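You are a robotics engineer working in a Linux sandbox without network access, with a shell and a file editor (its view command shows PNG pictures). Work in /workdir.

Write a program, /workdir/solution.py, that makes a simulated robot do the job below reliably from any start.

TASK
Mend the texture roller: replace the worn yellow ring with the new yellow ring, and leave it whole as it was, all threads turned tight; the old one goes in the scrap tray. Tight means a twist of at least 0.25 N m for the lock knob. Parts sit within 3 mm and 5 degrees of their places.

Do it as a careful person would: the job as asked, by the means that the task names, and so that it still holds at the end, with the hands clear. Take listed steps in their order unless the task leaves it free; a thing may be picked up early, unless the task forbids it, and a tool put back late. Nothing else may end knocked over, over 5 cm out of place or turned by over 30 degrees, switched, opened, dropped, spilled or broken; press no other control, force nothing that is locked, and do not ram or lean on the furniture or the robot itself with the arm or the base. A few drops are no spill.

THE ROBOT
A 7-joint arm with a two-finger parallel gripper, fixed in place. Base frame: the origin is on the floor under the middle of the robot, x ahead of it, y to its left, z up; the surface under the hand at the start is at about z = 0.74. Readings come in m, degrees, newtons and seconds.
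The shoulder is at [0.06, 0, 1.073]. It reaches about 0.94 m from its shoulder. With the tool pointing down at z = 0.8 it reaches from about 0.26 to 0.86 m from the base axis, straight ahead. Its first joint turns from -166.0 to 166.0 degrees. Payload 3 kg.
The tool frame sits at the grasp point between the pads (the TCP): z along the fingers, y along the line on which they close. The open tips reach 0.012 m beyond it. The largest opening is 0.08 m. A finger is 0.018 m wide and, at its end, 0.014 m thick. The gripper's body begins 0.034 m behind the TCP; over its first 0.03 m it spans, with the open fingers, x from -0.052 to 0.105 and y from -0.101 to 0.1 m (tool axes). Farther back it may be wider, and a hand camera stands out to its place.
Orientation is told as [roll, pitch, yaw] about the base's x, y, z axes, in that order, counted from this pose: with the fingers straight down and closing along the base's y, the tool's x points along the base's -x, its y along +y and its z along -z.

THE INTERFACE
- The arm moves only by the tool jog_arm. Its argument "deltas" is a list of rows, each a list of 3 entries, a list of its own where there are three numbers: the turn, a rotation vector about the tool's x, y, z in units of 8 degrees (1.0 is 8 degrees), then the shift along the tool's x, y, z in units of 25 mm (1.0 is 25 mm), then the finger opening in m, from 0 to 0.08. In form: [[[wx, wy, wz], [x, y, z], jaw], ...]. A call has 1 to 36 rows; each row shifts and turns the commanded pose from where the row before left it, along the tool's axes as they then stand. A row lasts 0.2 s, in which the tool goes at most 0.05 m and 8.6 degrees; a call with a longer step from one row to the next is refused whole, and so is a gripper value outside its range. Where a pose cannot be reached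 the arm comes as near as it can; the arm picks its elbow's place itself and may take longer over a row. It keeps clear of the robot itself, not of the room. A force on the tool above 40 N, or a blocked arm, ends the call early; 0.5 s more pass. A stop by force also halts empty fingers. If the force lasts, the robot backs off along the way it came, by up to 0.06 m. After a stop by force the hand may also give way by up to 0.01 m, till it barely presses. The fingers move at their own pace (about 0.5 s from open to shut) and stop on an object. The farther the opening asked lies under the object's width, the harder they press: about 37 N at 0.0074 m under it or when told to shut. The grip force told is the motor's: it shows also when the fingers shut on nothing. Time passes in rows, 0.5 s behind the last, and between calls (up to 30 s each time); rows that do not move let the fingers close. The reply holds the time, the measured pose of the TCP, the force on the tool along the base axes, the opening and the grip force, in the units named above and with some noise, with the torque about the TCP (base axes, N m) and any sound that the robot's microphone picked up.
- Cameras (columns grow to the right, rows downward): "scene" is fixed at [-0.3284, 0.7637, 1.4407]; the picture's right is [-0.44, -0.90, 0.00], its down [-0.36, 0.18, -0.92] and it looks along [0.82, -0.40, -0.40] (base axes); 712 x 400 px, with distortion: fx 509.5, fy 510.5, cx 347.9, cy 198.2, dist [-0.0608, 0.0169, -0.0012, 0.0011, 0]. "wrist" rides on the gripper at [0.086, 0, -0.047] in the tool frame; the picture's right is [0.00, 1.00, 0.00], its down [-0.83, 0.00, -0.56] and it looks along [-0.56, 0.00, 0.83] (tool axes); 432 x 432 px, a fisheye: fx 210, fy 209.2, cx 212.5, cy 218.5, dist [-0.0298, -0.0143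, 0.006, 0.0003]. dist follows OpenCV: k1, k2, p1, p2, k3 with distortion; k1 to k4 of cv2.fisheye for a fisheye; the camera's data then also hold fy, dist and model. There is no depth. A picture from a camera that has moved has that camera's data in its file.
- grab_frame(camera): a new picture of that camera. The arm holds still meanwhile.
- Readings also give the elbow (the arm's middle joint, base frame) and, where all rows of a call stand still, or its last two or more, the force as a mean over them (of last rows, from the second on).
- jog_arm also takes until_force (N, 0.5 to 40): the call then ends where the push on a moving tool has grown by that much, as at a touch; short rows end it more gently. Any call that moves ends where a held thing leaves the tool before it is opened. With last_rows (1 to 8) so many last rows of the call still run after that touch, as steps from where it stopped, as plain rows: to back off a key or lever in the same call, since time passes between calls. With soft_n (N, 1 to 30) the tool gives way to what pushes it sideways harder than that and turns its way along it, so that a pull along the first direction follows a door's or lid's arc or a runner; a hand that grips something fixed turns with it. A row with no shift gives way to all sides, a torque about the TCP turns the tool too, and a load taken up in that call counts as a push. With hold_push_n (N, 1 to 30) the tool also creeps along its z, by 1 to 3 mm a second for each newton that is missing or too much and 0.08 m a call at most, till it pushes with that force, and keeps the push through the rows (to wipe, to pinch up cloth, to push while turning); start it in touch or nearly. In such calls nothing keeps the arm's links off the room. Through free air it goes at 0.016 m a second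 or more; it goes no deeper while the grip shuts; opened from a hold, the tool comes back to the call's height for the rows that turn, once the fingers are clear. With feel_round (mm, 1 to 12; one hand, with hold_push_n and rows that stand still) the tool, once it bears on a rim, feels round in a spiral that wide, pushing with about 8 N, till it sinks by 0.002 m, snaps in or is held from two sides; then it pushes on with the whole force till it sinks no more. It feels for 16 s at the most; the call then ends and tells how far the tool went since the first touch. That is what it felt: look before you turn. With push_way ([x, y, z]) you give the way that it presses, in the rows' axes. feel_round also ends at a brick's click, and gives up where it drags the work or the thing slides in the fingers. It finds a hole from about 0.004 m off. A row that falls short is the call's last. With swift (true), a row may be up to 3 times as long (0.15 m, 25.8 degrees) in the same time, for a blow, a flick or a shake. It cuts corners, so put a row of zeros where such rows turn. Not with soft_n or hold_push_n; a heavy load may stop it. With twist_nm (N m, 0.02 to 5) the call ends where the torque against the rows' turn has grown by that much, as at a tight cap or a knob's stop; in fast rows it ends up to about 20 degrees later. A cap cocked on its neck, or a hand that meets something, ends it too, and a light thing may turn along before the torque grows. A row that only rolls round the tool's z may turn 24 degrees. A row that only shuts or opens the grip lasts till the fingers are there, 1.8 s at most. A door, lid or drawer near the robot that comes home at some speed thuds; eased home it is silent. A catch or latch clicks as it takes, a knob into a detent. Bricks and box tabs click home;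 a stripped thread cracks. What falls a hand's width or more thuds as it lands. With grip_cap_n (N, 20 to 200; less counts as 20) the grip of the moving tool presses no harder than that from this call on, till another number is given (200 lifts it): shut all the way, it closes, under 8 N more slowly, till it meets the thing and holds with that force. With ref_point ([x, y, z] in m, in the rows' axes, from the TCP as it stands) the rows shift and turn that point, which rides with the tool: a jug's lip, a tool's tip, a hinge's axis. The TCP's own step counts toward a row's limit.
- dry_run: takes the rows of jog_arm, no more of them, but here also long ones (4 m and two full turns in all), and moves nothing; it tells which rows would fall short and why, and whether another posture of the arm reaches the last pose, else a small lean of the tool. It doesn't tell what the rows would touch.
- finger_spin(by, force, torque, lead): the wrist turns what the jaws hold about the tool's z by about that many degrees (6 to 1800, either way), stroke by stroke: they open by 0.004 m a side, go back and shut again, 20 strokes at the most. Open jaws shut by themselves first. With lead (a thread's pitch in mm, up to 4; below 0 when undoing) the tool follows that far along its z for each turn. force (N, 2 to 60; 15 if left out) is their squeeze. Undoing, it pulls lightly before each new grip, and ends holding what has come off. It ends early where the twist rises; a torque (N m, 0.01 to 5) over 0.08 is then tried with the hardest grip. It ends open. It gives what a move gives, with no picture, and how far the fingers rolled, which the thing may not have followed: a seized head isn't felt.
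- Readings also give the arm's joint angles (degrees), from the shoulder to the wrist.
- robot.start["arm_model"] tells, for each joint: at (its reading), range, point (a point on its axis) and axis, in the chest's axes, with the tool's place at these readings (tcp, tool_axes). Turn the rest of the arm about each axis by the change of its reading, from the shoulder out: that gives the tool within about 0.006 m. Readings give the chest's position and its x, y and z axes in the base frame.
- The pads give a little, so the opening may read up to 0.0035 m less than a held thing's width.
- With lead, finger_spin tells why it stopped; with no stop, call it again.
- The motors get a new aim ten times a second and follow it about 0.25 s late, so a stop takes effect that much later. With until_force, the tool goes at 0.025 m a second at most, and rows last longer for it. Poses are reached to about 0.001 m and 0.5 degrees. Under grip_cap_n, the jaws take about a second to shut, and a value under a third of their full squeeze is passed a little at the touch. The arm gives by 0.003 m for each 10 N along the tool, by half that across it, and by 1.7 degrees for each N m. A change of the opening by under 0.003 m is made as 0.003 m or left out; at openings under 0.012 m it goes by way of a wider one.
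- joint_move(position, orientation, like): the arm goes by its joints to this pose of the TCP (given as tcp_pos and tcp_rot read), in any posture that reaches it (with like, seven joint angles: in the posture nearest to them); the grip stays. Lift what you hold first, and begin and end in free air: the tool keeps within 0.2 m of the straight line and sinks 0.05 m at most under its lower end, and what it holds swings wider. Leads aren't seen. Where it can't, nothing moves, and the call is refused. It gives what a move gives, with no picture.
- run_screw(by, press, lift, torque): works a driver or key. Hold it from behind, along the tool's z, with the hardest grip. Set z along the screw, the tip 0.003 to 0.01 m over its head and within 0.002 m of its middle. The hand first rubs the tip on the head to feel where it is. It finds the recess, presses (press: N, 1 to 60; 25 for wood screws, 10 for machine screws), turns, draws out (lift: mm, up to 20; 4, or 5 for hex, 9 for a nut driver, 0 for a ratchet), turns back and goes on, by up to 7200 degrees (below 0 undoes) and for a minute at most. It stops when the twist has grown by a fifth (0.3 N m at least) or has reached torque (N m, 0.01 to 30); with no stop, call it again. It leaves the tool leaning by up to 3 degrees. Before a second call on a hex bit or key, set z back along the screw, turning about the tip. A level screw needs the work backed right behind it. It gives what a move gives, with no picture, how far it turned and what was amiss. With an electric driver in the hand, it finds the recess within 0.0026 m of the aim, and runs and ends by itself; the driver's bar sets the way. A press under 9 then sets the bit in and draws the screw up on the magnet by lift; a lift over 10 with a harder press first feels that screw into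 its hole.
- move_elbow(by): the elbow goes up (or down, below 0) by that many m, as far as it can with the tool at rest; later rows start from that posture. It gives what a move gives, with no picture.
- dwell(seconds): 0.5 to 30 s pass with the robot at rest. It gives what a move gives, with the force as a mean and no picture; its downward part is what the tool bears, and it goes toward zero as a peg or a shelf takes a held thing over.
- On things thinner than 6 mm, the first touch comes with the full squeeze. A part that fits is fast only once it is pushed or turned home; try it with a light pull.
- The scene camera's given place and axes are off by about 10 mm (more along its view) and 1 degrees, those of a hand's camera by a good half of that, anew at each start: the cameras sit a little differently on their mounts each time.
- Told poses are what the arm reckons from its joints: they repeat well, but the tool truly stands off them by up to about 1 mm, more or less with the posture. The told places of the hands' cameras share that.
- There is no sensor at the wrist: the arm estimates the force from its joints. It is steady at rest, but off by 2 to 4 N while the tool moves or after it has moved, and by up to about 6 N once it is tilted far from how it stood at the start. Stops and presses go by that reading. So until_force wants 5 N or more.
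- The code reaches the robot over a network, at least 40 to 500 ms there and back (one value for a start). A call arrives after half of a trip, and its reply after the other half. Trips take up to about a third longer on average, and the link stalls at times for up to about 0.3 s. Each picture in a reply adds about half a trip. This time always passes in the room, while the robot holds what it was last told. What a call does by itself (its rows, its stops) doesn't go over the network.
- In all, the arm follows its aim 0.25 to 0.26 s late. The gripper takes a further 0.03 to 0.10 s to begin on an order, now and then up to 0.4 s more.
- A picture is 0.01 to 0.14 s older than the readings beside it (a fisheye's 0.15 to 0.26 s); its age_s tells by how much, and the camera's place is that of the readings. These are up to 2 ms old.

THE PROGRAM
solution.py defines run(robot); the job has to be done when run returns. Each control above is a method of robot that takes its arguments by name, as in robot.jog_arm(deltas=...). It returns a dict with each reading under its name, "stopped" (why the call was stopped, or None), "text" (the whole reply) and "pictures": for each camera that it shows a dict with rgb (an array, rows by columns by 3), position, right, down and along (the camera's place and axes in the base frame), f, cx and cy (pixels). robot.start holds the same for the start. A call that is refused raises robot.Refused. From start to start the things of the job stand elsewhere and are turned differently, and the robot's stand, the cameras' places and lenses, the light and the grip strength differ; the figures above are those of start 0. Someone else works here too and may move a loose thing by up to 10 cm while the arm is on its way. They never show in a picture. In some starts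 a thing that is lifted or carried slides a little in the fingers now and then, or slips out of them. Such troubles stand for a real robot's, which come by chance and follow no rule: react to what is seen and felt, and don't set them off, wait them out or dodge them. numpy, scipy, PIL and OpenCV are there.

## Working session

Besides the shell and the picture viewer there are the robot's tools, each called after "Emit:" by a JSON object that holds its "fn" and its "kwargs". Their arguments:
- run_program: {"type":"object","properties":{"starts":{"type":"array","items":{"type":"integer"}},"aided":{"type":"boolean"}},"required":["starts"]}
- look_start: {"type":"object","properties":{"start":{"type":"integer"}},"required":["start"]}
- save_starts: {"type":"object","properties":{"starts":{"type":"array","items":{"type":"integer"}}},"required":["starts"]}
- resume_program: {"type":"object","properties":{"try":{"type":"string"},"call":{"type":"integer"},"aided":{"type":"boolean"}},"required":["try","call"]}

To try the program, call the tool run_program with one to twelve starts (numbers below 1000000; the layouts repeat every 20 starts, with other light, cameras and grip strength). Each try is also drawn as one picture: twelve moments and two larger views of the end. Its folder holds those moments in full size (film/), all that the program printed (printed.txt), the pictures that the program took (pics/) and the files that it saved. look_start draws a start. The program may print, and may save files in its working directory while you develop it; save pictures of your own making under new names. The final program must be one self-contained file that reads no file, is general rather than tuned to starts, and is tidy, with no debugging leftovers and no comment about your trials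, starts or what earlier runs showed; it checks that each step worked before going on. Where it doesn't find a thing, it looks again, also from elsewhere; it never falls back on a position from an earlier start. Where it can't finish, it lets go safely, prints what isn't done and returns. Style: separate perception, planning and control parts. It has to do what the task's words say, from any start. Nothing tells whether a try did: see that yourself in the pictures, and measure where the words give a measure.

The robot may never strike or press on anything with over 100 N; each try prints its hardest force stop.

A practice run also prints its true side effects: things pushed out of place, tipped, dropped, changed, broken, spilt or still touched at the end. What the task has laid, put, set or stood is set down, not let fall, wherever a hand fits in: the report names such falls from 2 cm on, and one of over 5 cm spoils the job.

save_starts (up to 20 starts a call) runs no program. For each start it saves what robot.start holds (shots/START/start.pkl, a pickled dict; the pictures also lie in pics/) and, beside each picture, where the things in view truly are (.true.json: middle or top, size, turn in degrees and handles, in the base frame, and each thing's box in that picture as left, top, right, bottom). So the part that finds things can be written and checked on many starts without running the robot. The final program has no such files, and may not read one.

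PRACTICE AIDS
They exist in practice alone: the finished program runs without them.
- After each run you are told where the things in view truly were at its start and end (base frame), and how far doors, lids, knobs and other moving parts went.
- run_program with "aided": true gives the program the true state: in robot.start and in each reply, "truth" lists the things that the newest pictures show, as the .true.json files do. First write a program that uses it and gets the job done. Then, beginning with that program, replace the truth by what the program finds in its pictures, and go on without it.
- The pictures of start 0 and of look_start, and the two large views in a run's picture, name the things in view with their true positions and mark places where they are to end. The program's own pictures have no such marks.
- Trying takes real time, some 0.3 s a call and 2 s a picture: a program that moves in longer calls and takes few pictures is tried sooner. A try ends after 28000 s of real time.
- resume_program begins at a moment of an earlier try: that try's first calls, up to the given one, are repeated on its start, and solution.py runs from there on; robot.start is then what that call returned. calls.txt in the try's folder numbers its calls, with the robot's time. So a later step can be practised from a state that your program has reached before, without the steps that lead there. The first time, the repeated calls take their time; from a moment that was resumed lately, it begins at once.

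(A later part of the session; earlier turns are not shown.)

```bash
cd /workdir && cat src/d_find.py
```

```text
CLOSED = True
SURE, CERTAIN = 0.3, 0.4        # the support from which an outline counts as seen, and as proved
FLAT = 8.0                      # the tilt up to which a part counts as lying flat


@dataclass
class Pose:
    """Where a part is: its middle and the direction of its bore, toward its top."""
    centre: np.ndarray
    axis: np.ndarray

    @property
    def tilt(self):
        return np.degrees(np.arccos(np.clip(self.axis[2], -1, 1)))

    @property
    def is_level(self):
        """Whether the part lies flat, either way up."""
        return not FLAT <= self.tilt <= 180 - FLAT


def circle(axes, toward, count):
    """Radial and tangent directions round axes, beginning on the side of `toward`."""
    side = unit(np.cross(axes, toward + [1e-7, 2e-7, 0]))[:, None]
    front = np.cross(side, axes[:, None])
    angle = (np.arange(count)[:, None] + 0.5) * 2 * np.pi / count
    sine, cosine = np.sin(angle), np.cos(angle)
    return cosine * front + sine * side, cosine * side - sine * front


def disc_support(view, kind, centres, axes, blur, count=48, lobe=None):
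    """How well the outline of a part shows in a picture, for rows of poses.

    lobe gives for each pose the direction of one of the rim's lobes.
    """
    toward = view.origin - centres
    slant = (unit(toward) * axes).sum(-1, keepdims=True)
    facing = np.where(slant < 0, -axes, axes)
    radial, tangent = circle(facing, toward, count)
    rim, along = kind.rim * radial, tangent
    if lobe is not None:
        angle = kind.lobes * np.arctan2(-tangent @ lobe[..., None], radial @ lobe[..., None])
        rim = rim + 0.0014 * np.cos(angle) * radial
        along = tangent - 0.0014 * kind.lobes / kind.rim * np.sin(angle) * radial
    half, step = kind.height / 2, np.array([-0.3, 0, 0.3])[:, None, None]
    length = np.sqrt(1.001 - (tangent * unit(toward)[:, None]).sum(-1) ** 2)
    flanks, inner = [count // 4, 3 * count // 4], 0.6 * np.abs(slant)

    def drum(rim, along, radius, bottom, top):
        """Points, tangents and weights of the outline of a piece between two heights."""
        middle, rise = centres + (bottom + top) / 2 * axes, (top - bottom) * facing
        wall_shows = (radial * toward[:, None]).sum(-1) > radius
        sides = np.concatenate((middle + step * rise)[:, :, None] + rim[:, flanks], 1)
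        return [(middle[:, None] + rise[:, None] / 2 + rim, along,
                 radius * length * np.where(wall_shows, inner, 1)),
                (middle[:, None] - rise[:, None] / 2 + rim, along, radius * length * wall_shows),
                (sides, np.stack([facing] * 6, 1),
                 np.tile(1 - slant ** 2, 6) * count * (top - bottom) / (6 * np.pi))]

    lines = drum(rim, along, kind.rim, kind.hub - half, half)
    lines.append(((centres + half * facing)[:, None] + kind.bore * radial[:, ::2], tangent[:, ::2],
                  kind.rim * length[:, ::2] * slant ** 2))
    if kind.hub:
        for points, tangents, weights in drum(kind.radius / 2 * radial, tangent, kind.radius / 2,
                                              -half, kind.hub - half):
            under = (centres + (kind.hub - half) * axes)[:, None] - points
            past = (under * axes[:, None]).sum(-1) / np.where(np.abs(slant) < 0.01, 0.01, slant)
            out = np.linalg.norm(past[..., None] * unit(toward)[:, None] - under, axis=-1) > kind.rim
            lines.append((points, tangents, weights * np.where(out, 1, 1.5 * inner * (slant < 0))))
    return view.support(*(np.concatenate(each, 1) for each in zip(*lines)), blur, closed=CLOSED)


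def fit_disc(views, kind, pose, shift, rise=0.0, tilt=0.0):
    """The pose near a given one that suits the pictures best, and its support."""
    sideways = circle(pose.axis[None], np.ones((1, 3)), 4)[0][0, :2]

    def axes_of(rows):
        return unit(pose.axis + rows[..., 3:5] @ sideways)

    def score(rows, blur):
        lobe = level(rows[:, 5])[:, :2] @ sideways if kind.lobes else None
        return np.mean([disc_support(view, kind, rows[:, :3], axes_of(rows), blur, lobe=lobe)
                        for view in views], 0)

    turns = np.arange(3) * 120 / kind.lobes if kind.lobes else [0]
    best, support = max((climb(score, np.r_[pose.centre, 0, 0, turn],
                               [shift, shift, rise, tilt, tilt, 6 * (kind.lobes > 0)])
                         for turn in turns), key=lambda fit: fit[1])
    return Pose(best[:3], kind.upward(axes_of(best))), support


def colours_at(view, kind, pose):
    """The colours in sight on a part, and those round it."""
    toward = unit(view.origin - pose.centre)
    slant, radial = toward @ pose.axis, circle(pose.axis[None], toward[None], 24)[0]
    if abs(slant) > 0.5:
        radii = kind.bore + np.array([0.35, 0.65])[:, None, None] * (kind.rim - kind.bore)
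        surface = np.sign(slant) * kind.height / 2 * pose.axis + radii * radial
    else:
        heights = np.linspace(-0.15, 0.3, 4)[:, None, None] * kind.height
        surface = heights * pose.axis + kind.rim * radial[:, np.arange(-4, 4)]
    halo = (kind.radius + 0.01) * circle(toward[None], np.ones((1, 3)), 24)[0]
    return [rgb[seen] for rgb, seen in (view.sample(pose.centre + at) for at in (surface, halo))]


def looks_like(view, kind, pose):
    """Whether the colours at a pose are those of a sort of part."""
    surface, around = colours_at(view, kind, pose)
    if len(surface) < 16 or len(around) < 6:
        return False
    hues = {hue: likeness(surface, hue).mean() for hue in HUES}
    red, _, blue = np.median(surface, 0)
    if kind.colour in HUES:
        sheen = {YELLOW: blue < 0.34 * red, WORN: blue > 0.22 * red}.get(kind, True)
        return sheen and hues[kind.colour] > 0.4 and hues[kind.colour] == max(hues.values())
    brightness = np.median(surface.mean(-1)) / (np.median(around.mean(-1)) + 1)
    shade = {'black': brightness < 1.0, 'pale': brightness > 0.8}.get(kind.colour, True)
    return shade and max(hues.values()) < 0.3


def every_axis(kind, anyhow=True):
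    """Directions, some 20 degrees apart, that the bore of a part may have: lying anyhow or flat."""
    axes = []
    for tilt in np.radians(np.arange(0, 181 if kind.hub else 91, 22.5 if anyhow else 180)):
        headings = np.linspace(0, 360, max(round(18 * np.sin(tilt)), 1), endpoint=False)
        axes.extend(np.sin(tilt) * level(headings) + np.cos(tilt) * UP)
    return axes


def busy_places(view, kind, centre, half):
    """The places in a square of the table where a picture shows edges, and the part's hue."""
    step = 0.0035
    places = level_grid(at_height(centre, TABLE), half, step)
    rgb, seen = view.sample(places + kind.height / 2 * UP)
    shade = cv2.GaussianBlur(np.log(np.abs(rgb) + 15), (0, 0), 0.8)
    slope = np.hypot(*np.gradient(shade, axis=(0, 1))).max(-1)
    window = (int(2 * kind.radius / step) | 1,) * 2
    busy = seen & (cv2.blur(slope, window) > 0.022)
    if kind.colour in HUES:
        busy &= cv2.blur(likeness(rgb, kind.colour), window) > 0.08
    return places[busy]


def resting_guesses(views, kind, places, axes, count):
    """The likeliest poses of a part that rests on one of some places, along one of some axes."""
    if not len(places):
        return []
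    guesses, blur = [], 1.5 if views[0].origin[2] > places[0, 2] + 0.26 else 2.5
    for axis in axes:
        centres = places + kind.clearance(axis) * UP
        scores = np.mean([np.concatenate([
            disc_support(view, kind, some, np.tile(axis, (len(some), 1)), blur, 20)
            for some in np.array_split(centres, len(centres) // 2000 + 1)]) for view in views], 0)
        for _ in range(count // len(axes) + 1):
            best = np.argmax(scores)
            guesses.append((scores[best], Pose(centres[best], axis)))
            scores[apart(centres, centres[best]) < 0.02] = 0
    guesses.sort(key=lambda guess: -guess[0])
    return [pose for score, pose in guesses[:count] if score > 0.08]


def blend(expected, seen, eye):
    """The likeliest middle of a held part, from where it was gripped and where it shows.

    A part slides mostly downward, and a picture tells least along the line of sight.
    """
    ray, slide = unit(seen - eye), np.diag([0.002, 0.002, 0.008]) ** 2
    blur = 0.0005 ** 2 * np.eye(3) + 0.004 ** 2 * np.outer(ray, ray)
    return expected + slide @ np.linalg.solve(slide + blur, seen - expected)


def find_stud(view, axis):
    """The spindle's place as the end of its stud shows it, if it does; else as it was given."""
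    radial, tangent = circle(UP[None], np.ones((1, 3)), 32)

    def score(rows, blur):
        return view.support(rows[:, None] + STUD_FACE * radial, tangent, np.ones(32), blur)

    best, support = climb(score, at_height(axis, TABLE + STUD_TOP), [0.0012, 0.0012, 0])
    return at_height(best, TABLE) if support > 0.35 and apart(best, axis) < 0.004 else axis


def fit_rectangle(views, centre, half, shift):
    """The middle, heading and support of a level rectangle that shows near a place."""
    spans = np.linspace(-0.8, 0.8, 14)
    flat = np.array([(side * half[0], s * half[1]) for side in (-1, 1) for s in spans]
                    + [(s * half[0], side * half[1]) for side in (-1, 1) for s in spans])
    runs = np.repeat([90, 0], len(flat) // 2)

    def score(rows, blur):
        turn = rows[:, 3:]
        rim = rows[:, None, :3] + flat[:, :1] * level(turn) + flat[:, 1:] * level(turn + 90)
        return np.mean([view.support(rim, level(turn + runs), np.ones(len(flat)), blur)
                        for view in views], 0)

    best, support = max((climb(score, np.r_[centre, turn], [shift, shift, 0, 8])
                         for turn in range(0, 90 if half[0] == half[1] else 180, 30)),
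                        key=lambda fit: fit[1])
    return best[:3], best[3], support


def find_plate(views, axis):
    """The boxes round the roller's base plate and its lugs; a round one if it is not seen."""
    _, heading, support = fit_rectangle(views, axis + PLATE_HEIGHT * UP, PLATE_HALF, 0.0005)
    if support < 0.17:
        return [Post(axis, LUGS_HALF[0], TABLE + PLATE_HEIGHT)]
    return [Block.standing(axis, heading, np.add(half, 0.0015), PLATE_HEIGHT)
            for half in (PLATE_HALF, LUGS_HALF)]


@dataclass
class Tray:
    centre: np.ndarray
    heading: float

    def walls(self):
        return [Block.standing(self.centre + (TRAY_HALF - 0.002) * level(turn), turn,
                               (0.003, TRAY_HALF), TRAY_HEIGHT)
                for turn in self.heading + np.arange(0, 360, 90)]

    def holds(self, pose):
        inside = np.abs(level(self.heading + np.array([0, 90])) @ (pose.centre - self.centre))
        return inside.max() < TRAY_HALF - 0.01


def find_tray(views, centre, half):
    """The red tray within a square round a place, or None."""
    step = 0.004
    places = level_grid(at_height(centre, TABLE + TRAY_HEIGHT / 2), half + TRAY_HALF, step)
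    samples = [view.sample(places) for view in views]
    red = sum(likeness(rgb, 'red') * seen for rgb, seen in samples) / np.maximum(
        sum(seen for _, seen in samples), 1)
    cover = cv2.blur(np.float32(red), (int(1.9 * TRAY_HALF / step) | 1,) * 2)
    index = np.unravel_index(np.argmax(cover), cover.shape)
    if cover[index] < 0.4:
        return None
    middle, heading, support = fit_rectangle(
        views, at_height(places[index], TABLE + TRAY_HEIGHT), (TRAY_HALF, TRAY_HALF), 0.005)
    return Tray(at_height(middle, TABLE), heading) if support > 0.2 else None


def bare_table(views, centre, half):
    """Places round the roller, with the room that the bare table leaves round each.

    The table is the plain area that joins the roller's foot in most of the pictures.
    """
    step = 0.004
    places = level_grid(at_height(centre, TABLE), half, step)
    near = np.abs(apart(places, centre) - 0.12) < 0.03
    votes, voters = np.zeros((2,) + near.shape)
    for view in views:
        rgb, seen = view.sample(places)
        shade = cv2.GaussianBlur(np.log(np.abs(rgb) + 15), (0, 0), 0.8)
        slope = np.hypot(*np.gradient(shade, axis=(0, 1))).max(-1)
        count, areas = cv2.connectedComponents(np.uint8(seen & (slope < 0.045)), connectivity=4)
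        sizes = np.bincount(areas[near], minlength=count)
        votes += (areas > 0) & (sizes[areas] > 0.1 * near.sum())
        voters += seen
    covered = np.uint8((votes < 2) | (votes < 0.4 * voters))
    _, marks, sizes, _ = cv2.connectedComponentsWithStats(covered)
    bare = np.pad(np.uint8((marks == 0) | (sizes[marks, cv2.CC_STAT_AREA] < 8)), 1)
    return places, cv2.distanceTransform(bare, cv2.DIST_L2, 5)[1:-1, 1:-1] * step


@dataclass(eq=False)
class Part:
    """A part of the roller. Only a loose one has a pose, and that only while it is known."""
    name: str
    kind: Kind
    pose: Pose = None
    trace: np.ndarray = None    # where it went missing


class Bench:
    """What is known of the table and the things on it, kept up from the pictures."""

    def __init__(self, views, spots, roller):
        over = [v for v in views if v.tool[1][2, 2] < -0.99 and apart(v.tool[0], roller) < 0.05]
        seats = level_grid(at_height(roller, TABLE + SEATS[-2]), 0.03, 0.002).reshape(-1, 3)
        fits = [fit_disc(over, KNOB, guess, 0.002, 0.001)
                for guess in resting_guesses(over, KNOB, seats, [UP], 2)]
        knob, support = max(fits, key=lambda fit: fit[1], default=(None, 0))
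        if support < 0.25:
            raise Trouble('the lock knob is not to be seen on the roller')
        self.axis = at_height(knob.centre, TABLE)
        card = find_card(spots, self.axis)
        self.fixed = find_plate(views, self.axis) + ([] if card is None else [card])
        self.places, self.room = bare_table(views, self.axis, 0.4)
        self.tray = find_tray(views, self.axis, 0.5)
        self.stack = [Part(name, kind) for name, kind in BUILD]
        self.worn = next(part for part in self.stack if part.kind == WORN)
        self.new = Part('new yellow ring', YELLOW, trace=self.axis)
        self.wanted = [self.new if part is self.worn else part for part in self.stack]
        self.loose = [self.new]
        for view in views[::-1]:
            if self.find_flat(view, self.new, self.axis, 0.4):
                break

    def seat(self, kind, index):
        """The pose of a part that sits on the spindle at a place in the stack."""
        return Pose(self.axis + (SEATS[index] + kind.height / 2) * UP, UP)

    def others(self, but):
        return [part for part in self.loose if part is not but and part.pose is not None]

    def obstacles(self, but=None):
        stack = [part for part in self.stack if part is not but]
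        tops = {part.kind.radius: TABLE + top for part, top in zip(stack, SEATS[1:])}
        tops[SHAFT_RADIUS] = TABLE + STUD_TOP
        things = self.fixed + [Post(self.axis, radius, top) for radius, top in tops.items()]
        things += [Post(part.pose.centre, part.kind.radius,
                        part.pose.centre[2] + part.kind.clearance(-part.pose.axis))
                   for part in self.others(but)]
        return things + ([] if self.tray is None else self.tray.walls())

    def take_away(self, part):
        """Forget where a part was."""
        for group in (self.stack, self.loose):
            if part in group:
                group.remove(part)
        part.pose = None

    def reserve(self, spot):
        """Keep a spot of the table from being chosen again."""
        self.room[apart(self.places, spot) < 0.015] = 0

    def lies_well(self, part):
        """Whether a loose part lies flat and upright on the table; the worn one also in the tray."""
        pose = part.pose
        return (pose.tilt < FLAT and pose.centre[2] < TABLE + part.kind.height / 2 + 0.007
                and (part is self.worn or not self.tray.holds(pose)))

    def in_sight(self, eye, points, but=None):
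        """Which places can be seen from an eye well above them, with nothing known in the way."""
        toward = unit(eye - points)
        rays = np.linspace(points + 0.03 * toward, eye, 48)
        gaps = [thing.distance(rays).min(0) for thing in self.obstacles(but)]
        return (toward[..., 2] > 0.45) & (np.min(gaps, 0) > 0.003)

    def spot_part(self, view, part, centre, half, anyhow=False):
        """Poses, the likeliest first, at which a picture shows a part round a place.

        The part is taken to lie flat, or else anyhow. A missing one may also be on the spindle.
        """
        kind = part.kind
        places = busy_places(view, kind, centre, half)
        places = places[self.is_unclaimed(places + kind.height / 2 * UP, part)]
        places = places[self.in_sight(view.origin, places + kind.height * UP, part)]
        guesses = resting_guesses([view], kind, places, every_axis(kind, anyhow), 8)
        if part.pose is None and apart(self.axis, centre) < half:
            guesses += [Pose(self.axis + (height + kind.height / 2) * UP, UP)
                        for height in np.arange(SEATS[len(self.stack)], STUD_TOP + 0.008, 0.009)]
        fits = [fit_disc([view], kind, guess, 0.002, 0.002 * anyhow, 0.1 * anyhow)
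                for guess in guesses]
        fits.sort(key=lambda fit: 0.4 * apart(fit[0].centre, centre) - fit[1])
        return [pose for pose, support in fits if support > SURE and looks_like(view, kind, pose)
                and self.is_unclaimed(pose.centre, part)]

    def is_unclaimed(self, middles, part):
        """Which places for a part's middle are clear of the stack and the other known parts."""
        clear = (apart(middles, self.axis) > 0.025) | (middles[..., 2] > TABLE + SEATS[len(self.stack)])
        for other in self.others(part):
            clear = clear & (np.linalg.norm(middles - other.pose.centre, axis=-1) > 0.012)
        return clear

    def find_flat(self, view, part, centre, half):
        """Search a square of the table for a part that lies flat; return whether it is there."""
        poses = self.spot_part(view, part, centre, half)
        if poses:
            part.pose = poses[0]
        return bool(poses)

    def pin_down(self, views, part, guess):
        """Measure a part, however it lies, in pictures from several sides; return if it is there."""
        kind = part.kind
        places = level_grid(at_height(guess.centre, TABLE), 0.021, 0.003).reshape(-1, 3)
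        guesses = [guess] + resting_guesses(views, kind, places, every_axis(kind), 4)
        fits = [fit_disc(views, kind, each, 0.003, 0.004, 0.12) for each in guesses]
        pose, support = max(fits, key=lambda fit: fit[1])
        if kind.hub:
            fits.append(fit_disc(views, kind, Pose(pose.centre, -pose.axis), 0.002, 0.003, 0.1))
            pose, support = max(fits, key=lambda fit: fit[1])
        if (support < (SURE if pose.is_level else CERTAIN)
                or 2 * sum(looks_like(view, kind, pose) for view in views) < len(views)
                or pose.centre[2] < TABLE + kind.clearance(pose.axis) - 0.006
                or not self.is_unclaimed(pose.centre, part)):
            return False
        if pose.is_level:
            pose.axis = np.sign(pose.axis[2]) * UP
        lowest = TABLE + kind.clearance(pose.axis)
        if pose.centre[2] < lowest + 0.002:
            pose.centre[2] = lowest
        part.pose = pose
        return True

    def confirm(self, view, part):
        """Whether a picture shows a loose part where it is thought to be; if so, measure it anew."""
        pose, support = fit_disc([view], part.kind, part.pose, 0.002)
        if part.kind.hub and np.linalg.norm(view.origin - pose.centre) < 0.17:
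            turned, better = fit_disc([view], part.kind, Pose(pose.centre, -pose.axis), 0.002)
            if better > support + 0.08:
                pose, support = turned, better
        if support < SURE or not looks_like(view, part.kind, pose):
            return False
        if unit(view.origin - pose.centre)[2] > 0.7:
            part.pose = pose
        return True

    def refresh(self, view, but=None):
        """Follow the loose things that somebody has moved."""
        for part in self.others(but):
            centre = part.pose.centre
            if (part.pose.tilt < FLAT and view.sample(centre[None, None])[1].all()
                    and self.in_sight(view.origin, centre, part) and not self.confirm(view, part)):
                self.find_flat(view, part, centre, 0.13)

    def knob_is_home(self, views):
        """Whether pictures from several sides show the knob level and all the way down."""
        seat = self.seat(KNOB, len(BUILD) - 1)
        pose, support = fit_disc(views, KNOB, seat, 0.001, 0.003)
        return support > 0.2 and pose.centre[2] < seat.centre[2] + 0.003
```

```bash
cd /workdir && cat src/e_plan.py src/f_choose.py
```

```text
# ======================================================================================
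# Planning
# ======================================================================================

def chain(a, b, radius, count):
    """Balls (x, y, z, radius) in a row."""
    return np.c_[np.linspace(a, b, count), np.full(count, radius)]


def prism(outline, half_y, step):
    """Surface points (x, y, z, 0) of an x-z outline that is drawn out along y."""
    outline = np.array(outline, float)
    rim = np.vstack([np.linspace(a, b, int(np.linalg.norm(b - a) / step) + 1, endpoint=False)
                     for a, b in zip(outline, np.roll(outline, -1, 0))])
    inner = (rim + rim.mean(0))[::2] / 2
    slices = np.linspace(-half_y, half_y, 2 * int(half_y / step) + 3)
    return np.array([(x, y, z, 0) for y in slices for x, z in rim]
                    + [(x, y, z, 0) for y in (-half_y, half_y) for x, z in inner])


# The arm's outline: the hand in tool axes, the wrist and forearm from the wrist's centre.
HAND = np.vstack([
    prism([(-.018, -.035), (.018, -.035), (.031, -.085), (.029, -.104), (-.029, -.104),
           (-.031, -.085)], .102, .017),
    prism([(-.052, -.042), (-.029, -.042), (-.029, -.085), (-.052, -.085)], .022, .022),
    prism([(.108, -.065), (.083, -.084), (.071, -.064), (.095, -.044)], .016, .017),
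    chain((.03, 0, -.09), (.08, 0, -.072), .007, 5),
    chain((0, 0, -.125), (0, 0, -.16), .046, 2),
    chain((-.013, -.068, -.122), (.013, -.068, -.122), .024, 2),
    chain((0, .05, -.113), (0, .092, -.113), .018, 3)])
WRIST = np.vstack([chain((.088, 0, .03), (.088, 0, -.055), .048, 4),
                   chain((0, -.01, 0), (.044, -.01, 0), .05, 2)])
FOREARM = np.vstack([chain((0, .03, 0), (0, .08, 0), .056, 3),
                     chain((0, .09, -.05), (0, .075, -.15), .037, 4),
                     chain((0, .045, -.18), (0, 0, -.23), .058, 2),
                     chain((0, 0, -.28), (0, 0, -.34), .065, 2)])
FINGER_BALLS = 6

# The mast on the robot's stand, with the room behind it; and the postures that take a hand
# from behind the robot over the shoulder to the front.
MAST = Block.standing(np.array([-0.65, 0.165, 0.0]), 0.0, (0.5, 0.02), 2.0)
OVER_THE_SHOULDER = np.radians([(140, -75, 0, 115, 0, 140, 70), (20, -75, 0, 115, 0, 140, 20),
                                (20, -20, 0, 125, 0, 75, 20)])


def least_step(slopes, error):
    """The smallest joint steps that make up for errors of the tool's pose."""
    damped = np.swapaxes(slopes, 1, 2) @ slopes + 1e-5 * np.eye(6)
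    return (slopes @ np.linalg.solve(damped, error[..., None]))[..., 0]


class Kinematics:
    """The arm's model. Joint angles are in radians, one posture to a row."""

    def __init__(self, start):
        model, chest = start['arm_model'], np.array(start['chest position'])
        self.at, self.limits = np.radians(model['at']), np.radians(model['range'])
        self.points, self.axes = np.array(model['point']) + chest, unit(model['axis'])
        self.tcp = np.array(model['tcp']) + chest
        self.tool = Rotation.from_matrix(np.array(model['tool_axes']).T).as_matrix()
        self.shoulder = self.points[0]
        self.crosses = [np.cross(np.eye(3), axis) for axis in self.axes]

    def forward(self, q):
        """The tool's place and axes, and a point on and the direction of each joint's axis."""
        turn, shift = np.tile(np.eye(3), (len(q), 1, 1)), np.zeros((len(q), 3))
        points, axes = np.empty((2, len(q), 7, 3))
        for i, cross in enumerate(self.crosses):
            points[:, i], axes[:, i] = turn @ self.points[i] + shift, turn @ self.axes[i]
            a = (q[:, i] - self.at[i])[:, None, None]
            turn = turn @ (np.eye(3) + np.sin(a) * cross + (1 - np.cos(a)) * (cross @ cross))
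            shift = points[:, i] - turn @ self.points[i]
        return turn @ self.tcp + shift, turn @ self.tool, points, axes

    def solve(self, q, p, axes, rounds=50):
        """Postures near q with the tool at the given poses, and which of them get there."""
        q, p = np.array(q), np.broadcast_to(p, (len(q), 3))
        axes, todo = np.broadcast_to(axes, (len(q), 3, 3)), np.arange(len(q))
        for _ in range(rounds):
            at, has, points, directions = self.forward(q[todo])
            error = np.c_[p[todo] - at, turn_between(has, axes[todo])]
            off = np.linalg.norm(error, axis=1) > 1e-4
            slopes = np.concatenate([np.cross(directions, at[:, None] - points), directions], 2)[off]
            todo = todo[off]
            if not len(todo):
                break
            step = least_step(slopes, error[off])
            barred = np.where(step < 0, q[todo] <= self.limits[:, 0], q[todo] >= self.limits[:, 1])
            if barred.any():
                step = least_step(slopes * ~barred[..., None], error[off])
            step /= np.maximum(1, np.abs(step).max(1, keepdims=True) / 0.3)
            q[todo] = np.clip(q[todo] + step, *self.limits.T)
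        return q, ~np.isin(np.arange(len(q)), todo)

    def follow(self, q, *poses):
        """The postures that the arm takes from q on straight ways through poses, or None."""
        at, has = self.forward(q[None])[:2]
        postures = [q[None]]
        for pose in straight_ways([(at[0], has[0]), *poses], 0.015, 4):
            posture, reached = self.solve(postures[-1], *pose, rounds=8)
            if not reached[0]:
                return None
            postures.append(posture)
        return np.vstack(postures)

    def seeds(self, p, axes, swing):
        """Rough postures for poses, with the elbow swung aside by an angle."""
        bearing = heading_of(p - self.shoulder)
        q = np.tile([0.0, 35, swing, 85, 0, 50, 0], (len(p), 1))
        q[:, 0] = bearing - 0.7 * swing
        q[:, 6] = wrap(bearing - hand_heading(axes) + 225) - 45
        return np.clip(np.radians(q), *self.limits.T)

    def body(self, q, opening, load=()):
        """Centres and radii of the balls that outline the fingers, hand, load and forearm."""
        p, tool, points, axes = self.forward(q)
        sixth = axes[:, 5]
        wrist = np.stack([np.cross(axes[:, 6], sixth), sixth, axes[:, 6]], 2)
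        forearm = np.stack([np.cross(sixth, axes[:, 4]), sixth, axes[:, 4]], 2)
        fingers = np.vstack([chain((0, side * (opening / 2 + .008), .004),
                                   (0, side * (opening / 2 + .016), -.028), .01, FINGER_BALLS // 2)
                             for side in (-1, 1)])
        links = ((p, tool, np.vstack([fingers, HAND, *load])), (points[:, 5], wrist, WRIST),
                 (points[:, 5], forearm, FOREARM))
        return (np.concatenate([origin[:, None] + balls[:, :3] @ np.swapaxes(frame, 1, 2)
                                for origin, frame, balls in links], 1),
                np.concatenate([balls[:, 3] for _, _, balls in links]))


@dataclass
class Reach:
    """A planned pose of the tool, with the posture there and at the hover height over it."""
    p: np.ndarray
    choice: np.ndarray          # heading, lean and whatever else was chosen
    joints: np.ndarray
    hover_joints: np.ndarray
    cost: float
    obstacles: list
    opening: float

    @property
    def hover(self):
        return at_height(self.p, max(self.p[2], HOVER))

    @property
    def axes(self):
        return hand_axes(*self.choice[:2])


HOVER = TABLE + 0.2             # a held part clears the whole roller at this height of the TCP
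BERTH, LEAST_GAP = 0.035, 0.002


class Planner:
    """Chooses postures and ways that keep within the joints' ranges and clear of obstacles."""

    def __init__(self, kinematics):
        self.arm = kinematics
        self.random = np.random.default_rng(0)
        self.shunned = []                   # postures in which something went wrong
        self.ranges = np.degrees(kinematics.limits)
        self.ranges[3] = 29, 160            # the elbow neither stretched nor folded
        self.ranges[5, 0] = 2               # the wrist not stretched

    def strain(self, q, obstacles, opening):
        """What postures cost for being awkward or near obstacles; 100 or more is not allowed."""
        angles = np.degrees(q)
        room = np.minimum(angles - self.ranges[:, 0], self.ranges[:, 1] - angles)
        return ((np.clip(1 - room / 18, 0, None) ** 2).sum(1) + 100 * (room.min(1) < 2.5)
                + (angles[:, 2] / 85) ** 2 + self.crowding(q, obstacles, opening))

    def crowding(self, q, obstacles, opening):
        centres, radii = self.arm.body(q, opening)
        height = (centres[..., 2] - radii)[:, FINGER_BALLS:].min(1) - TABLE
        cost = np.clip(1 - height / 0.008, 0, None) + 100 * (height < LEAST_GAP)
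        for obstacle in [MAST, *obstacles]:
            gap = (obstacle.distance(centres) - radii).min(1)
            cost += 2 * np.clip(1 - gap / BERTH, 0, None) ** 2 + 100 * (gap < LEAST_GAP)
        return cost

    def reach(self, joints, choices, place, wish, obstacles, opening, spread=None):
        """The reachable choices, the best first.

        A choice is a row that begins with heading and lean; place(choices) gives the TCP for
        each and wish(choices) a cost. With spread, good choices are also varied by that much.
        """
        choices = np.array(choices, float)
        p, axes = place(choices), hand_axes(*choices.T[:2])
        seeds = np.vstack([np.tile(joints, (len(p), 1))]
                          + [self.arm.seeds(p, axes, swing) for swing in (-45, 0, 45)])
        bounds = np.r_[-np.inf, choices.min(0)[1:]], np.r_[np.inf, choices.max(0)[1:]]
        choices, kept = np.tile(choices, (4, 1)), np.empty((0, 8 + choices.shape[1]))
        for _ in range(1 if spread is None else 7):
            q, reached = self.arm.solve(seeds, place(choices), hand_axes(*choices.T[:2]))
            q, choices = q[reached], choices[reached]
            if len(q):
                cost = (self.strain(q, obstacles, opening) + wish(choices)
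                        + 0.25 * np.linalg.norm(q - joints, axis=1)
                        + sum(2 * (np.abs(q - bad).max(1) < 0.4) for bad in self.shunned))
                kept = np.vstack([kept, np.c_[cost, q, choices]])
                kept = kept[np.argsort(kept[:, 0])]
            if spread is None or not len(kept):
                break
            parents = np.repeat(kept[:40], 8, 0)
            seeds = self.random.normal(parents[:, 1:8], 0.25)
            choices = np.clip(self.random.normal(parents[:, 8:], spread), *bounds)
        given = set()
        for row in kept[kept[:, 0] < 100][:200]:
            q, choice = row[1:8], row[8:]
            if tuple(choice) not in given:
                p = place(choice[None])[0]
                way = self.arm.follow(q, (at_height(p, max(p[2], HOVER)), hand_axes(*choice[:2])))
                if self.is_free(way, obstacles, opening):
                    given.add(tuple(choice))
                    yield Reach(p, choice, q, way[-1], row[0], obstacles, opening)

    def clear_of_mast(self, joints):
        """Postures that bring an arm which is close to the mast, or behind it, well before it."""
        centres, radii = self.arm.body(joints[None], 0.08)
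        gaps, base = MAST.distance(centres), np.radians(np.eye(7)[0])
        if gaps.min() < 0.005:
            return [np.minimum(joints + 65 * base, self.arm.limits[:, 1]), *OVER_THE_SHOULDER]
        return [joints - 25 * base] if (gaps - radii).min() < 0.02 else []

    def is_free(self, way, obstacles, opening):
        return way is not None and self.crowding(way, obstacles, opening).max() < 100

    def keeps_off(self, way, goal, from_table, from_things, load=()):
        centres, radii = self.arm.body(way, goal.opening, load)
        return (centres[..., 2] - radii).min() > TABLE + from_table and all(
            (thing.distance(centres) - radii).min() > from_things for thing in goal.obstacles)

    def leads_to(self, joints, poses, goal, slack):
        """Whether the way through some poses to a goal is free and ends about as well as planned."""
        way = self.arm.follow(joints, *poses, (goal.p, goal.axes))
        if way is None:
            return False
        strain = self.strain(np.vstack([way[1:], goal.joints]), goal.obstacles, goal.opening)
        return strain[:-1].max() < 100 and strain[-2] < strain[-1] + slack

    def low_route(self, joints, start, end, goal, load):
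        """Poses that take a load up to one place and on to another near a goal, or None.

        The route keeps to the height of the lower place for as long as the obstacles allow.
        """
        axes = self.arm.forward(joints[None])[1][0]
        lift, turn = self.arm.follow(joints, (start, axes)), turn_between(axes, goal.axes)
        for high in (0, 0.075, 0.14, 0.22, 1) if lift is not None else ():
            ramp = np.minimum(np.array([high, high + 0.04]) / (apart(start, end) + 1e-6), 1)
            shares = [0, *(1 - ramp[::-1] if end[2] > start[2] else ramp), 1]
            route = [(at_height(start + share * (end - start), place[2]),
                      Rotation.from_rotvec(share * turn).as_matrix() @ axes)
                     for share, place in zip(shares, (start, start, end, end))]
            way = self.arm.follow(lift[-1], *route[1:])
            if (way is not None and self.keeps_off(way, goal, 0.02, 0.012, load) and self.leads_to(
                    lift[-1], route[1:] + [(at_height(goal.p, end[2]), goal.axes)], goal, 1.0)):
                return route
        return None

    def swing(self, joints, goal):
        """Two postures with the fingers down, over the present one and over a goal, between
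        which the joints can turn freely; or None."""
        ends = np.array([joints, goal.hover_joints])
        places, axes = self.arm.forward(ends)[:2]
        upright = hand_axes(hand_heading(axes), np.zeros(2))
        radius = apart(places, self.arm.shoulder)[:, None]
        outward = (places - self.arm.shoulder) * [1, 1, 0] / radius
        for farthest, height in product((0.75, 0.65, 0.55), HOVER + np.array([0.04, 0.1, 0.18])):
            vias = places + outward * (np.clip(radius, 0.45, farthest) - radius)
            vias[:, 2] = np.maximum(vias[:, 2], height)
            ways = [self.arm.follow(q, pose) for q, pose in zip(ends, zip(vias, upright))]
            if all(self.is_free(way, goal.obstacles, goal.opening) for way in ways):
                way = np.linspace(ways[0][-1], ways[1][-1], 40)
                if self.is_free(way, [], goal.opening) and self.keeps_off(way, goal, 0.1, 0.04):
                    return ways[0][-1], ways[1][-1]
        return None


LEAN = 46.0                     # leant this far, the hand reaches past the spindle to any ring
LEAN_RANGE = -30.0, 50.0        # the leans at which the hand can come down to the table
HEADINGS = np.arange(-180.0, 180, 15)


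def level_lean(kind, axis):
    """The hand's lean at which a part is upright, from its bore's direction in the tool's axes."""
    lean = np.degrees(np.arctan2(axis[..., 0], -axis[..., 2]))
    return lean if kind.hub else (lean + 80) % 180 - 80


def overreach(lean):
    return np.abs(lean - np.clip(lean, *LEAN_RANGE))


def tips_depth(axes):
    """How far the fingers reach down under the TCP."""
    return 0.012 * np.abs(axes[..., 2, 2]) + 0.009 * np.abs(axes[..., 2, 0])


@dataclass
class Hold:
    """A part in the hand: its middle and bore in the tool's axes."""
    part: Part
    offset: np.ndarray
    axis: np.ndarray

    @classmethod
    def of(cls, part, pose, p, axes):
        return cls(part, (pose.centre - p) @ axes, pose.axis @ axes)

    def pose(self, p, axes):
        return Pose(p + axes @ self.offset, self.part.kind.upward(axes @ self.axis))

    @property
    def level_lean(self):
        return level_lean(self.part.kind, self.axis)

    @property
    def balls(self):
        """The part's outline in the tool's axes."""
        half, radial = self.part.kind.height / 2, circle(self.axis[None], np.ones((1, 3)), 12)[0][0]
        return np.c_[self.offset + (self.part.kind.radius - half / 2) * radial, np.full(12, half)]

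    def resting(self, spots, axes):
        """Where the TCP is when the part, or else a fingertip, touches down on a place."""
        p = spots + self.part.kind.clearance(axes @ self.axis)[..., None] * UP - axes @ self.offset
        p[..., 2] = np.maximum(p[..., 2], spots[..., 2] + tips_depth(axes))
        return p


def opening_for(kind, spare=0.014):
    return min(0.08, 2 * kind.radius + spare)


def grip_point(kind, pose, axes):
    """Where the TCP goes to take a part across its middle, clear of what the part lies on."""
    p = pose.centre - 0.004 * axes[..., 2]
    if pose.is_level:
        p[..., 2] = (pose.centre[..., 2] - kind.height / 2 + tips_depth(axes)
                     + (0.004 if kind.height > 0.015 else 0.0015))
    else:
        p[..., 2] = np.maximum(p[..., 2], TABLE + tips_depth(axes) + 0.002)
    return p


def combine(*options):
    """All rows that take one entry from each of the options."""
    return np.array([np.hstack(row) for row in product(*options)])


class Tactics:
    """Chooses where and how parts are taken and set down."""

    def __init__(self, planner, bench):
        self.planner, self.bench = planner, bench

    def grip(self, joints, part, pose, lean):
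        """How to take a flat part with a given lean, or None."""
        return first(self.planner.reach(
            joints, combine(HEADINGS, [lean]),
            lambda rows: grip_point(part.kind, pose, hand_axes(*rows.T)), lambda rows: 0,
            self.bench.obstacles(part), opening_for(part.kind, 0.024)))

    def any_grip(self, joints, part):
        """How to take a loose part, however it lies, so that it can best be righted; or None.

        Where there is little room, the fingers open less and take the part nearer their tips.
        """
        kind, pose = part.kind, part.pose
        most = 0.006 if kind.height > 0.015 or pose.tilt > FLAT else 0.0

        def place(rows):
            axes = hand_axes(*rows.T[:2])
            return grip_point(kind, pose, axes) - rows[:, 2:] * axes[..., 2]

        def wish(rows):
            axis = pose.axis @ hand_axes(*rows.T[:2])
            askew = np.degrees(np.arcsin(np.minimum(np.abs(axis[:, 1]), 1)))
            return (0.15 * overreach(level_lean(kind, axis)) + (askew / 5) ** 2
                    + 100 * (askew > 15) + 200 * rows[:, 2])

        choices = combine(heading_of(pose.axis) + HEADINGS, np.linspace(*LEAN_RANGE, 6), {0, most})
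        return first(goal for spare in (0.024, 0.01) for goal in self.planner.reach(
            joints, choices, place, wish, self.bench.obstacles(part), opening_for(kind, spare),
            spread=[5, 3, 0.001]))

    def spots(self, joints, part, lean):
        """Free places on the table from which a part can be taken with a lean, the best first."""
        bench, given = self.bench, []
        spots, room = bench.places[::6, ::6].reshape(-1, 3), bench.room[::6, ::6].ravel()
        good = ((room > 0.05) & (np.abs(apart(spots, bench.axis) - 0.21) < 0.09)
                & (apart(spots, bench.tray.centre) > 0.16))
        for other in bench.others(part):
            good &= apart(spots, other.pose.centre) > (0.12 if other is bench.new else 0.095)
        if not good.any():
            return
        heading = hand_heading(self.planner.arm.forward(joints[None])[1][0])
        goals = self.planner.reach(
            joints, combine(heading + np.arange(-90, 91, 45), [lean], np.c_[spots, room][good]),
            lambda rows: grip_point(part.kind, Pose(rows[:, 2:5] + part.kind.height / 2 * UP, UP),
                                    hand_axes(*rows.T[:2])),
            lambda rows: 2 * apart(rows[:, 2:], bench.axis) + 6 * np.maximum(0.11 - rows[:, 5], 0),
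            bench.obstacles(part), opening_for(part.kind, 0.024))
        for spot in (goal.choice[2:5] for goal in goals):
            if all(apart(spot, other) > 0.06 for other in given):
                given.append(spot)
                yield spot

    def carry(self, joints, hold, spot):
        """The best ways to set the held part on a place.

        It is set upright if the hand can lean nearly that far, else on its edge.
        """
        best = hold.level_lean
        if overreach(best) > 35:
            best -= 90 * np.sign(best)
        leans = {np.clip(best, LEAN_RANGE[0] + less, LEAN_RANGE[1] - less / 2) for less in (0, 5, 10)}
        heading = hand_heading(self.planner.arm.forward(joints[None])[1][0])
        return islice(self.planner.reach(
            joints, combine(heading + HEADINGS, leans),
            lambda rows: hold.resting(spot, hand_axes(*rows.T)),
            lambda rows: 0.15 * np.abs(rows[:, 1] - best),
            self.bench.obstacles(), opening_for(hold.part.kind)), 10)
```

```bash
cd /workdir && cat src/g_arm.py && sed -n 1,260p src/h_job.py
```

```text
# ======================================================================================
# Control
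# ======================================================================================

class Dropped(Trouble):
    """The held part has left the fingers."""


class Arm:
    """The robot's controls in terms of poses in the base frame."""

    def __init__(self, robot):
        self.robot, self.reading = robot, robot.start
        self.kinematics = Kinematics(robot.start)
        self.aim = self.p, self.axes    # the pose that the motors are told to hold
        self.jaw = min(self.width, 0.08)
        self.holding = False
        self.camera_error = np.zeros(6)
        origin, axes = View(robot.start['pictures']['wrist']).told
        self.camera_on_tool = self.axes.T @ (origin - self.p), self.axes.T @ axes

    @property
    def p(self):
        return np.array(self.reading['tcp_pos'], float)

    @property
    def axes(self):
        return axes_from_reading(self.reading['tcp_rot'])

    @property
    def joints(self):
        return np.radians(self.reading['joint angles'])

    @property
    def width(self):
        return self.reading['width']

    def call(self, control, **arguments):
        """Use a control; return why it stopped early, if it did."""
        try:
            self.reading = getattr(self.robot, control)(**arguments)
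        except self.robot.Refused as refusal:
            self.aim = self.p, self.axes
            raise Trouble(f'{control} was refused: {refusal}') from None
        stopped = self.reading['stopped']
        if stopped or np.linalg.norm(self.p - self.aim[0]) > 0.004:
            self.aim = self.p, self.axes
        if self.holding and (self.width < 0.025 or 'left the tool' in (stopped or '')):
            self.holding = False
            raise Dropped('the part has left the fingers')
        return stopped

    def jog(self, poses, step=0.03, **options):
        """Go through some poses in straight ways; return why that stopped early, if it did."""
        way = straight_ways([self.aim, *poses], step, 7)
        for begin in range(0, len(way), 36):
            rows = []
            for pose in way[begin:begin + 36]:
                before, frame = self.aim
                rows.append([(np.degrees(turn_between(frame, pose[1])) @ frame / 8).tolist(),
                             ((pose[0] - before) @ frame / 0.025).tolist(), self.jaw])
                self.aim = pose
            stopped = self.call('jog_arm', deltas=rows, **options)
            if stopped:
                return stopped
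        return None

    def go(self, *poses):
        """Go through free air by way of some poses."""
        if self.jog(poses) or np.linalg.norm(self.p - poses[-1][0]) > 0.005:
            raise Trouble('the hand did not get to its place')

    def slide(self, *places):
        """Go through free air by way of some places, without turning."""
        self.go(*((p, self.aim[1]) for p in places))

    def feel(self, p, step, force=6):
        """Go toward a place until the hand touches something; return whether it did."""
        return self.jog([(p, self.aim[1])], step, until_force=force) is not None

    def settle(self, p, axes):
        """Nudge the hand until it reads as being at a pose close by."""
        for gain in (1, 0.5, 0.5):
            shift, turn = p - self.p, turn_between(self.axes, axes)
            if np.linalg.norm(shift) < 0.0008 and angle_of(turn) < 0.6:
                return
            self.jog([(self.aim[0] + gain * shift,
                       Rotation.from_rotvec(gain * turn).as_matrix() @ self.aim[1])])

    def swing_to(self, joints):
        """Go by the joints to a posture."""
        p, axes = (each[0] for each in self.kinematics.forward(joints[None])[:2])
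        stopped = self.call('joint_move', position=p.tolist(), like=np.degrees(joints).tolist(),
                            orientation=reading_from_axes(axes).tolist())
        self.aim = self.p, self.axes
        if stopped or np.linalg.norm(self.p - p) > 0.005:
            raise Trouble('the arm did not get to its posture')

    def feel_round(self, width_mm):
        """Press the held part down and feel round for the way in; return whether it was found."""
        stopped = self.call('jog_arm', deltas=[[[0, 0, 0], [0, 0, 0], self.jaw]] * 4, hold_push_n=8,
                            feel_round=width_mm, push_way=(-UP @ self.axes).tolist())
        self.aim = self.p, self.axes
        return 'sank' in (stopped or '')

    def spin(self, turns, torque):
        """Screw what is between the fingers down or up; return why that stopped early, or ''."""
        self.holding = False
        stopped = self.call('finger_spin', by=360 * turns, lead=float(np.sign(turns)) * PITCH_MM,
                            force=25, torque=torque)
        self.aim, self.jaw = (self.p, self.axes), min(self.width, 0.08)
        return stopped or ''

    def set_jaw(self, opening, **options):
        self.jaw, self.holding = opening, False
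        self.call('jog_arm', deltas=[[[0, 0, 0], [0, 0, 0], opening]], **options)

    def picture(self, camera='wrist'):
        self.call('dwell', seconds=0.5)
        return self.view_of(self.robot.grab_frame(camera=camera), camera)

    def view_of(self, reply, camera):
        if camera != 'wrist':
            return View(reply['pictures'][camera])
        view = View(reply['pictures'][camera], self.camera_on_tool, self.width)
        view.correct(self.camera_error)
        view.mask_hand()
        return view



LOOK = 0.06                     # the hand takes its last look from this far over its goal
STRAIGHT_DOWN = 35.0            # leant this far, the hand camera looks straight down

# The round of looks over the roller: turn from its bearing, lean, way back and height.
SURVEY = ((-180, 0, 0.12, 0.36), (-270, 0, 0, 0.23), (-180, 0, 0, 0.23), (-90, 0, 0, 0.23),
          (0, 0, 0, 0.23), (-20, 46, 0, 0.21), (-10, 35, 0.05, 0.36))


def need(thing, missing):
    if thing is None:
        raise Trouble(missing)
    return thing


class Skills:
    """Getting about, looking, taking and setting down."""

    def __init__(self, robot):
        self.arm = Arm(robot)
        self.planner = Planner(self.arm.kinematics)
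        self.bench = self.tactics = self.hold = self.goal = None

    # ---- getting about ------------------------------------------------------------------

    def rise(self):
        """Lift the hand straight up; fingers that are shut on nothing open first."""
        arm = self.arm
        if self.hold is None and arm.jaw < 0.02:
            arm.set_jaw(0.065)
        if arm.p[2] < HOVER - 0.005:
            arm.slide(at_height(arm.aim[0], HOVER))

    def travel(self, goal, *places):
        """Bring the hand to the hover pose over a goal, and on by way of some places."""
        arm, self.goal = self.arm, goal
        self.rise()
        if self.hold is None:
            arm.jaw = goal.opening
        if not self.planner.leads_to(arm.joints, [(goal.hover, goal.axes)], goal, 0.3):
            here, there = need(self.planner.swing(arm.joints, goal), 'there is no free way')
            arm.go(tuple(each[0] for each in arm.kinematics.forward(here[None])[:2]))
            arm.swing_to(there)
        arm.go(*((p, goal.axes) for p in (goal.hover, *places)))

    def loosen(self):
        """Return how high the TCP has to rise before the held part can go sideways.

        A part on the spindle is first drawn up gently, till it is nearly off.
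        """
        arm = self.arm
        lowest = self.hold.resting(TABLE * UP, arm.axes)[2]
        if apart(arm.p, self.bench.axis) > 0.03:
            return lowest + LOOK
        nearly = at_height(arm.aim[0], lowest + STUD_TOP - 0.005)
        if arm.p[2] < nearly[2] and all(arm.feel(nearly, 0.005, 15) for _ in range(4)):
            raise Trouble(f'the {self.hold.part.name} does not come off the spindle')
        return lowest + STUD_TOP + 0.02

    def bring(self, spots, short, height):
        """Carry the held part, as low as can be, to a little short of one of some places.

        Returns that place and the goal at which the part rests on it.
        """
        arm, tried = self.arm, []
        start = at_height(arm.aim[0], max(self.loosen(), arm.p[2]))
        for spot in islice(spots, 6):
            for goal in self.tactics.carry(arm.joints, self.hold, spot):
                end, self.goal = goal.p - short * level(goal.choice[0]) + height * UP, goal
                route = self.planner.low_route(arm.joints, start, end, goal, self.hold.balls)
                if route is not None:
                    arm.go(*route)
                    return spot, goal
                tried.append((spot, goal, end))
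        spot, goal, end = need(first(tried), f'there is no place for the {self.hold.part.name}')
        self.travel(goal, at_height(end, goal.hover[2]), end)
        return spot, goal

    def check_way_down(self, p, goal, but=None):
        way = self.arm.kinematics.follow(self.arm.joints, (p, goal.axes))
        if not self.planner.is_free(way, self.bench.obstacles(but), goal.opening):
            raise Trouble('the way down is not free')

    # ---- looking ------------------------------------------------------------------------

    def look_from(self, p, heading, lean, obstacles):
        """A picture with the TCP at a place, the hand turned as nearly as it can to a heading."""
        goals = self.planner.reach(
            self.arm.joints, combine(heading + HEADINGS, [lean]),
            lambda rows: np.tile(p, (len(rows), 1)),
            lambda rows: 0.03 * np.abs(rows[:, 0] - heading), obstacles, 0.08)
        self.travel(need(first(goals), 'a place to look from is out of reach'))
        return self.arm.picture()

    def looks_down(self, places, height):
        """Pictures from a height over some places, or from as near as is free and within reach."""
        arm, shoulder = self.arm, self.arm.kinematics.shoulder
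        for place in places:
            out = (place - shoulder) * [1, 1, 0]
            eye = at_height(shoulder + unit(out) * np.clip(np.linalg.norm(out), 0.4, 0.85),
                            TABLE + height)
            goal = first(self.planner.reach(
                arm.joints, combine(hand_heading(arm.axes) + HEADINGS, [STRAIGHT_DOWN], [0, 0.12]),
                lambda rows: eye + rows[:, 2:] * UP - hand_axes(*rows.T[:2]) @ arm.camera_on_tool[0],
                lambda rows: 8 * rows[:, 2], self.bench.obstacles(), 0.08))
            if goal is not None:
                self.travel(goal, goal.p)
                yield arm.picture()

    def glimpses(self):
        """The start's pictures, then new ones from round the robot."""
        for camera in ('wrist', 'scene'):
            yield self.arm.view_of(self.arm.robot.start, camera)
        for bearing in (0, 55, 110, -55, -110):
            yield self.look_from(0.42 * level(bearing) + (TABLE + 0.42) * UP, bearing - 180, 0, [])
            yield self.arm.picture('scene')

    def survey(self):
        """Find the roller, look at it from all round, and learn the camera and the bench."""
        arm, missing = self.arm, 'the roller is not found'
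        arm.camera_error = np.zeros(6)
        for posture in self.planner.clear_of_mast(arm.joints):
            arm.swing_to(posture)
        sightings = (find_roller(view, np.zeros(3), 1.0, 0.005) for view in self.glimpses())
        roller = need(next((place for place in sightings if place is not None), None), missing)
        views = []
        for turn, lean, back, height in SURVEY:
            bearing = heading_of(roller - arm.kinematics.shoulder)
            views.append(self.look_from(roller - back * level(bearing) + height * UP, bearing + turn,
                                        lean, [Post(roller, 0.04, TABLE + SEATS[-1] + 0.005)]))
            if len(views) == 1:
                roller = need(find_roller(views[0], roller, 0.2, 0.002), missing)
        arm.camera_error, spots = calibrate(views)
        for view in views:
            view.mask_hand()
        self.bench = Bench(views, spots, need(find_roller(views[0], roller, 0.05, 0.001), missing))
        self.tactics = Tactics(self.planner, self.bench)

    def round_roller(self, *offsets):
        """Places at given distances from the roller and turns from its bearing."""
        bearing = heading_of(self.bench.axis - self.arm.kinematics.shoulder)
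        return [self.bench.axis + far * level(bearing + turn) for far, turn in offsets]

    def scan(self, place):
        """Pictures from over a place, then from all over the table."""
        return self.looks_down([place] + self.round_roller(
            (0.2, 180), (0.2, -70), (0.2, 70), (0.5, 100), (0.5, -100)), 0.37)

    def search(self, part):
        """Find a part whose place is not known, however it lies."""
        bench, tried = self.bench, []
        for view in self.scan(part.trace):
            bench.refresh(view)
            for guess in (pose for anyhow in (False, True)
                          for pose in bench.spot_part(view, part, view.origin, 0.35, anyhow)[:3]):
                if len(tried) > 8 or any(apart(guess.centre, place) < 0.015 for place in tried):
                    continue
                tried.append(guess.centre)
                away = heading_of(guess.centre - bench.axis)
                sides = guess.centre + 0.06 * level(away + np.array([-100, 0, 100]))
                views = list(self.looks_down(sides, max(guess.centre[2] - TABLE + 0.16, 0.19)))
                if len(views) > 1 and bench.pin_down(views, part, guess):
                    return
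        raise Trouble(f'the {part.name} is not found')

    def search_tray(self):
        for view in self.scan(self.arm.p):
            self.bench.tray = find_tray([view], view.origin, 0.4)
            if self.bench.tray is not None:
                return
        raise Trouble('the scrap tray is not found')

    def look_at_hold(self):
        """Take a picture and measure how the held part sits in the fingers."""
        view, hold = self.arm.picture(), self.hold
        kind, expected = hold.part.kind, hold.pose(*view.tool)
        pose, support = max((fit_disc([view], kind, Pose(expected.centre - down * UP, expected.axis),
                                      0.002, 0.003) for down in (0, 0.008)), key=lambda fit: fit[1])
        tilted, better = fit_disc([view], kind, pose, 0.002, 0.002, 0.12)
        if better > support + 0.05:
            pose, support = tilted, better
        if support > 0.25:
            pose.centre = blend(expected.centre, pose.centre, view.origin)
            self.hold = Hold.of(hold.part, pose, *view.tool)
        return view

    # ---- taking and setting down --------------------------------------------------------

    def close_on(self, part, pose):
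        """Shut the fingers; return whether they hold the part across its middle."""
        arm = self.arm
        arm.set_jaw(0.0, grip_cap_n=40)
        if -0.005 < arm.width - 2 * part.kind.radius < 0.002:
            arm.holding, self.hold = True, Hold.of(part, pose, arm.p, arm.axes)
            self.bench.take_away(part)
        return arm.holding

    def lose(self, part):
        """Note that a part has to be looked for."""
        self.bench.take_away(part)
        self.bench.loose.append(part)
        part.trace = self.arm.p

    def grasp(self, part, pose, p, goal):
        """Come down round a part and close the fingers on it."""
        arm = self.arm
        if arm.feel(p, 0.004):
            if arm.p[2] > p[2] + 0.004:
                self.lose(part)
                raise Trouble(f'the hand met something over the {part.name}')
            p = at_height(p, arm.p[2] + 0.0015)
        for lift in (0, 0.002):
            arm.settle(p + lift * UP, goal.axes)
            if self.close_on(part, pose):
                return
            arm.set_jaw(goal.opening)
        self.lose(part)
        raise Trouble(f'the fingers did not close on the {part.name}')

    def take(self, part, goal):
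        """Grip a loose part; return False if it turns out to lie otherwise than thought."""
        bench, expected = self.bench, part.pose
        self.travel(goal, goal.p + LOOK * UP)
        view = self.arm.picture()
        if not (bench.confirm(view, part) or bench.find_flat(view, part, expected.centre, 0.15)):
            self.lose(part)
            raise Trouble(f'the {part.name} is not where it was')
        bench.refresh(view, part)
        if apart(part.pose.centre, expected.centre) > 0.012 or part.pose.axis @ expected.axis < 0.98:
            return False
        p = goal.p + part.pose.centre - expected.centre
        self.check_way_down(p, goal, part)
        self.grasp(part, part.pose, p, goal)
        return True

    def let_go(self):
        kind, self.hold = self.hold.part.kind, None
        self.arm.set_jaw(opening_for(kind))

    def set_down(self, spot, goal):
        """Lower the held part until it rests on a place, and let go."""
        arm, part = self.arm, self.hold.part
        p = self.hold.resting(spot, goal.axes)
        if apart(arm.p, p) > 0.004:
            arm.slide(at_height(p, arm.aim[0][2]))
        self.check_way_down(at_height(p, max(p[2], goal.p[2])), goal)
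        rests = arm.feel(p + 0.004 * UP, 0.005) or arm.feel(p - 0.01 * UP, 0.001)
        if not rests or arm.p[2] > p[2] + 0.007:
            raise Trouble(f'the {part.name} did not come to rest at the expected height')
        tilt = self.hold.pose(arm.p, arm.axes).tilt
        self.let_go()
        self.lose(part)
        if tilt < FLAT:
            part.pose = Pose(spot + part.kind.height / 2 * UP, UP)

    def lean_for(self, part):
        """The lean with which a part is brought to its place."""
        return 0.0 if part.kind in (KNOB, WORN) else LEAN
```

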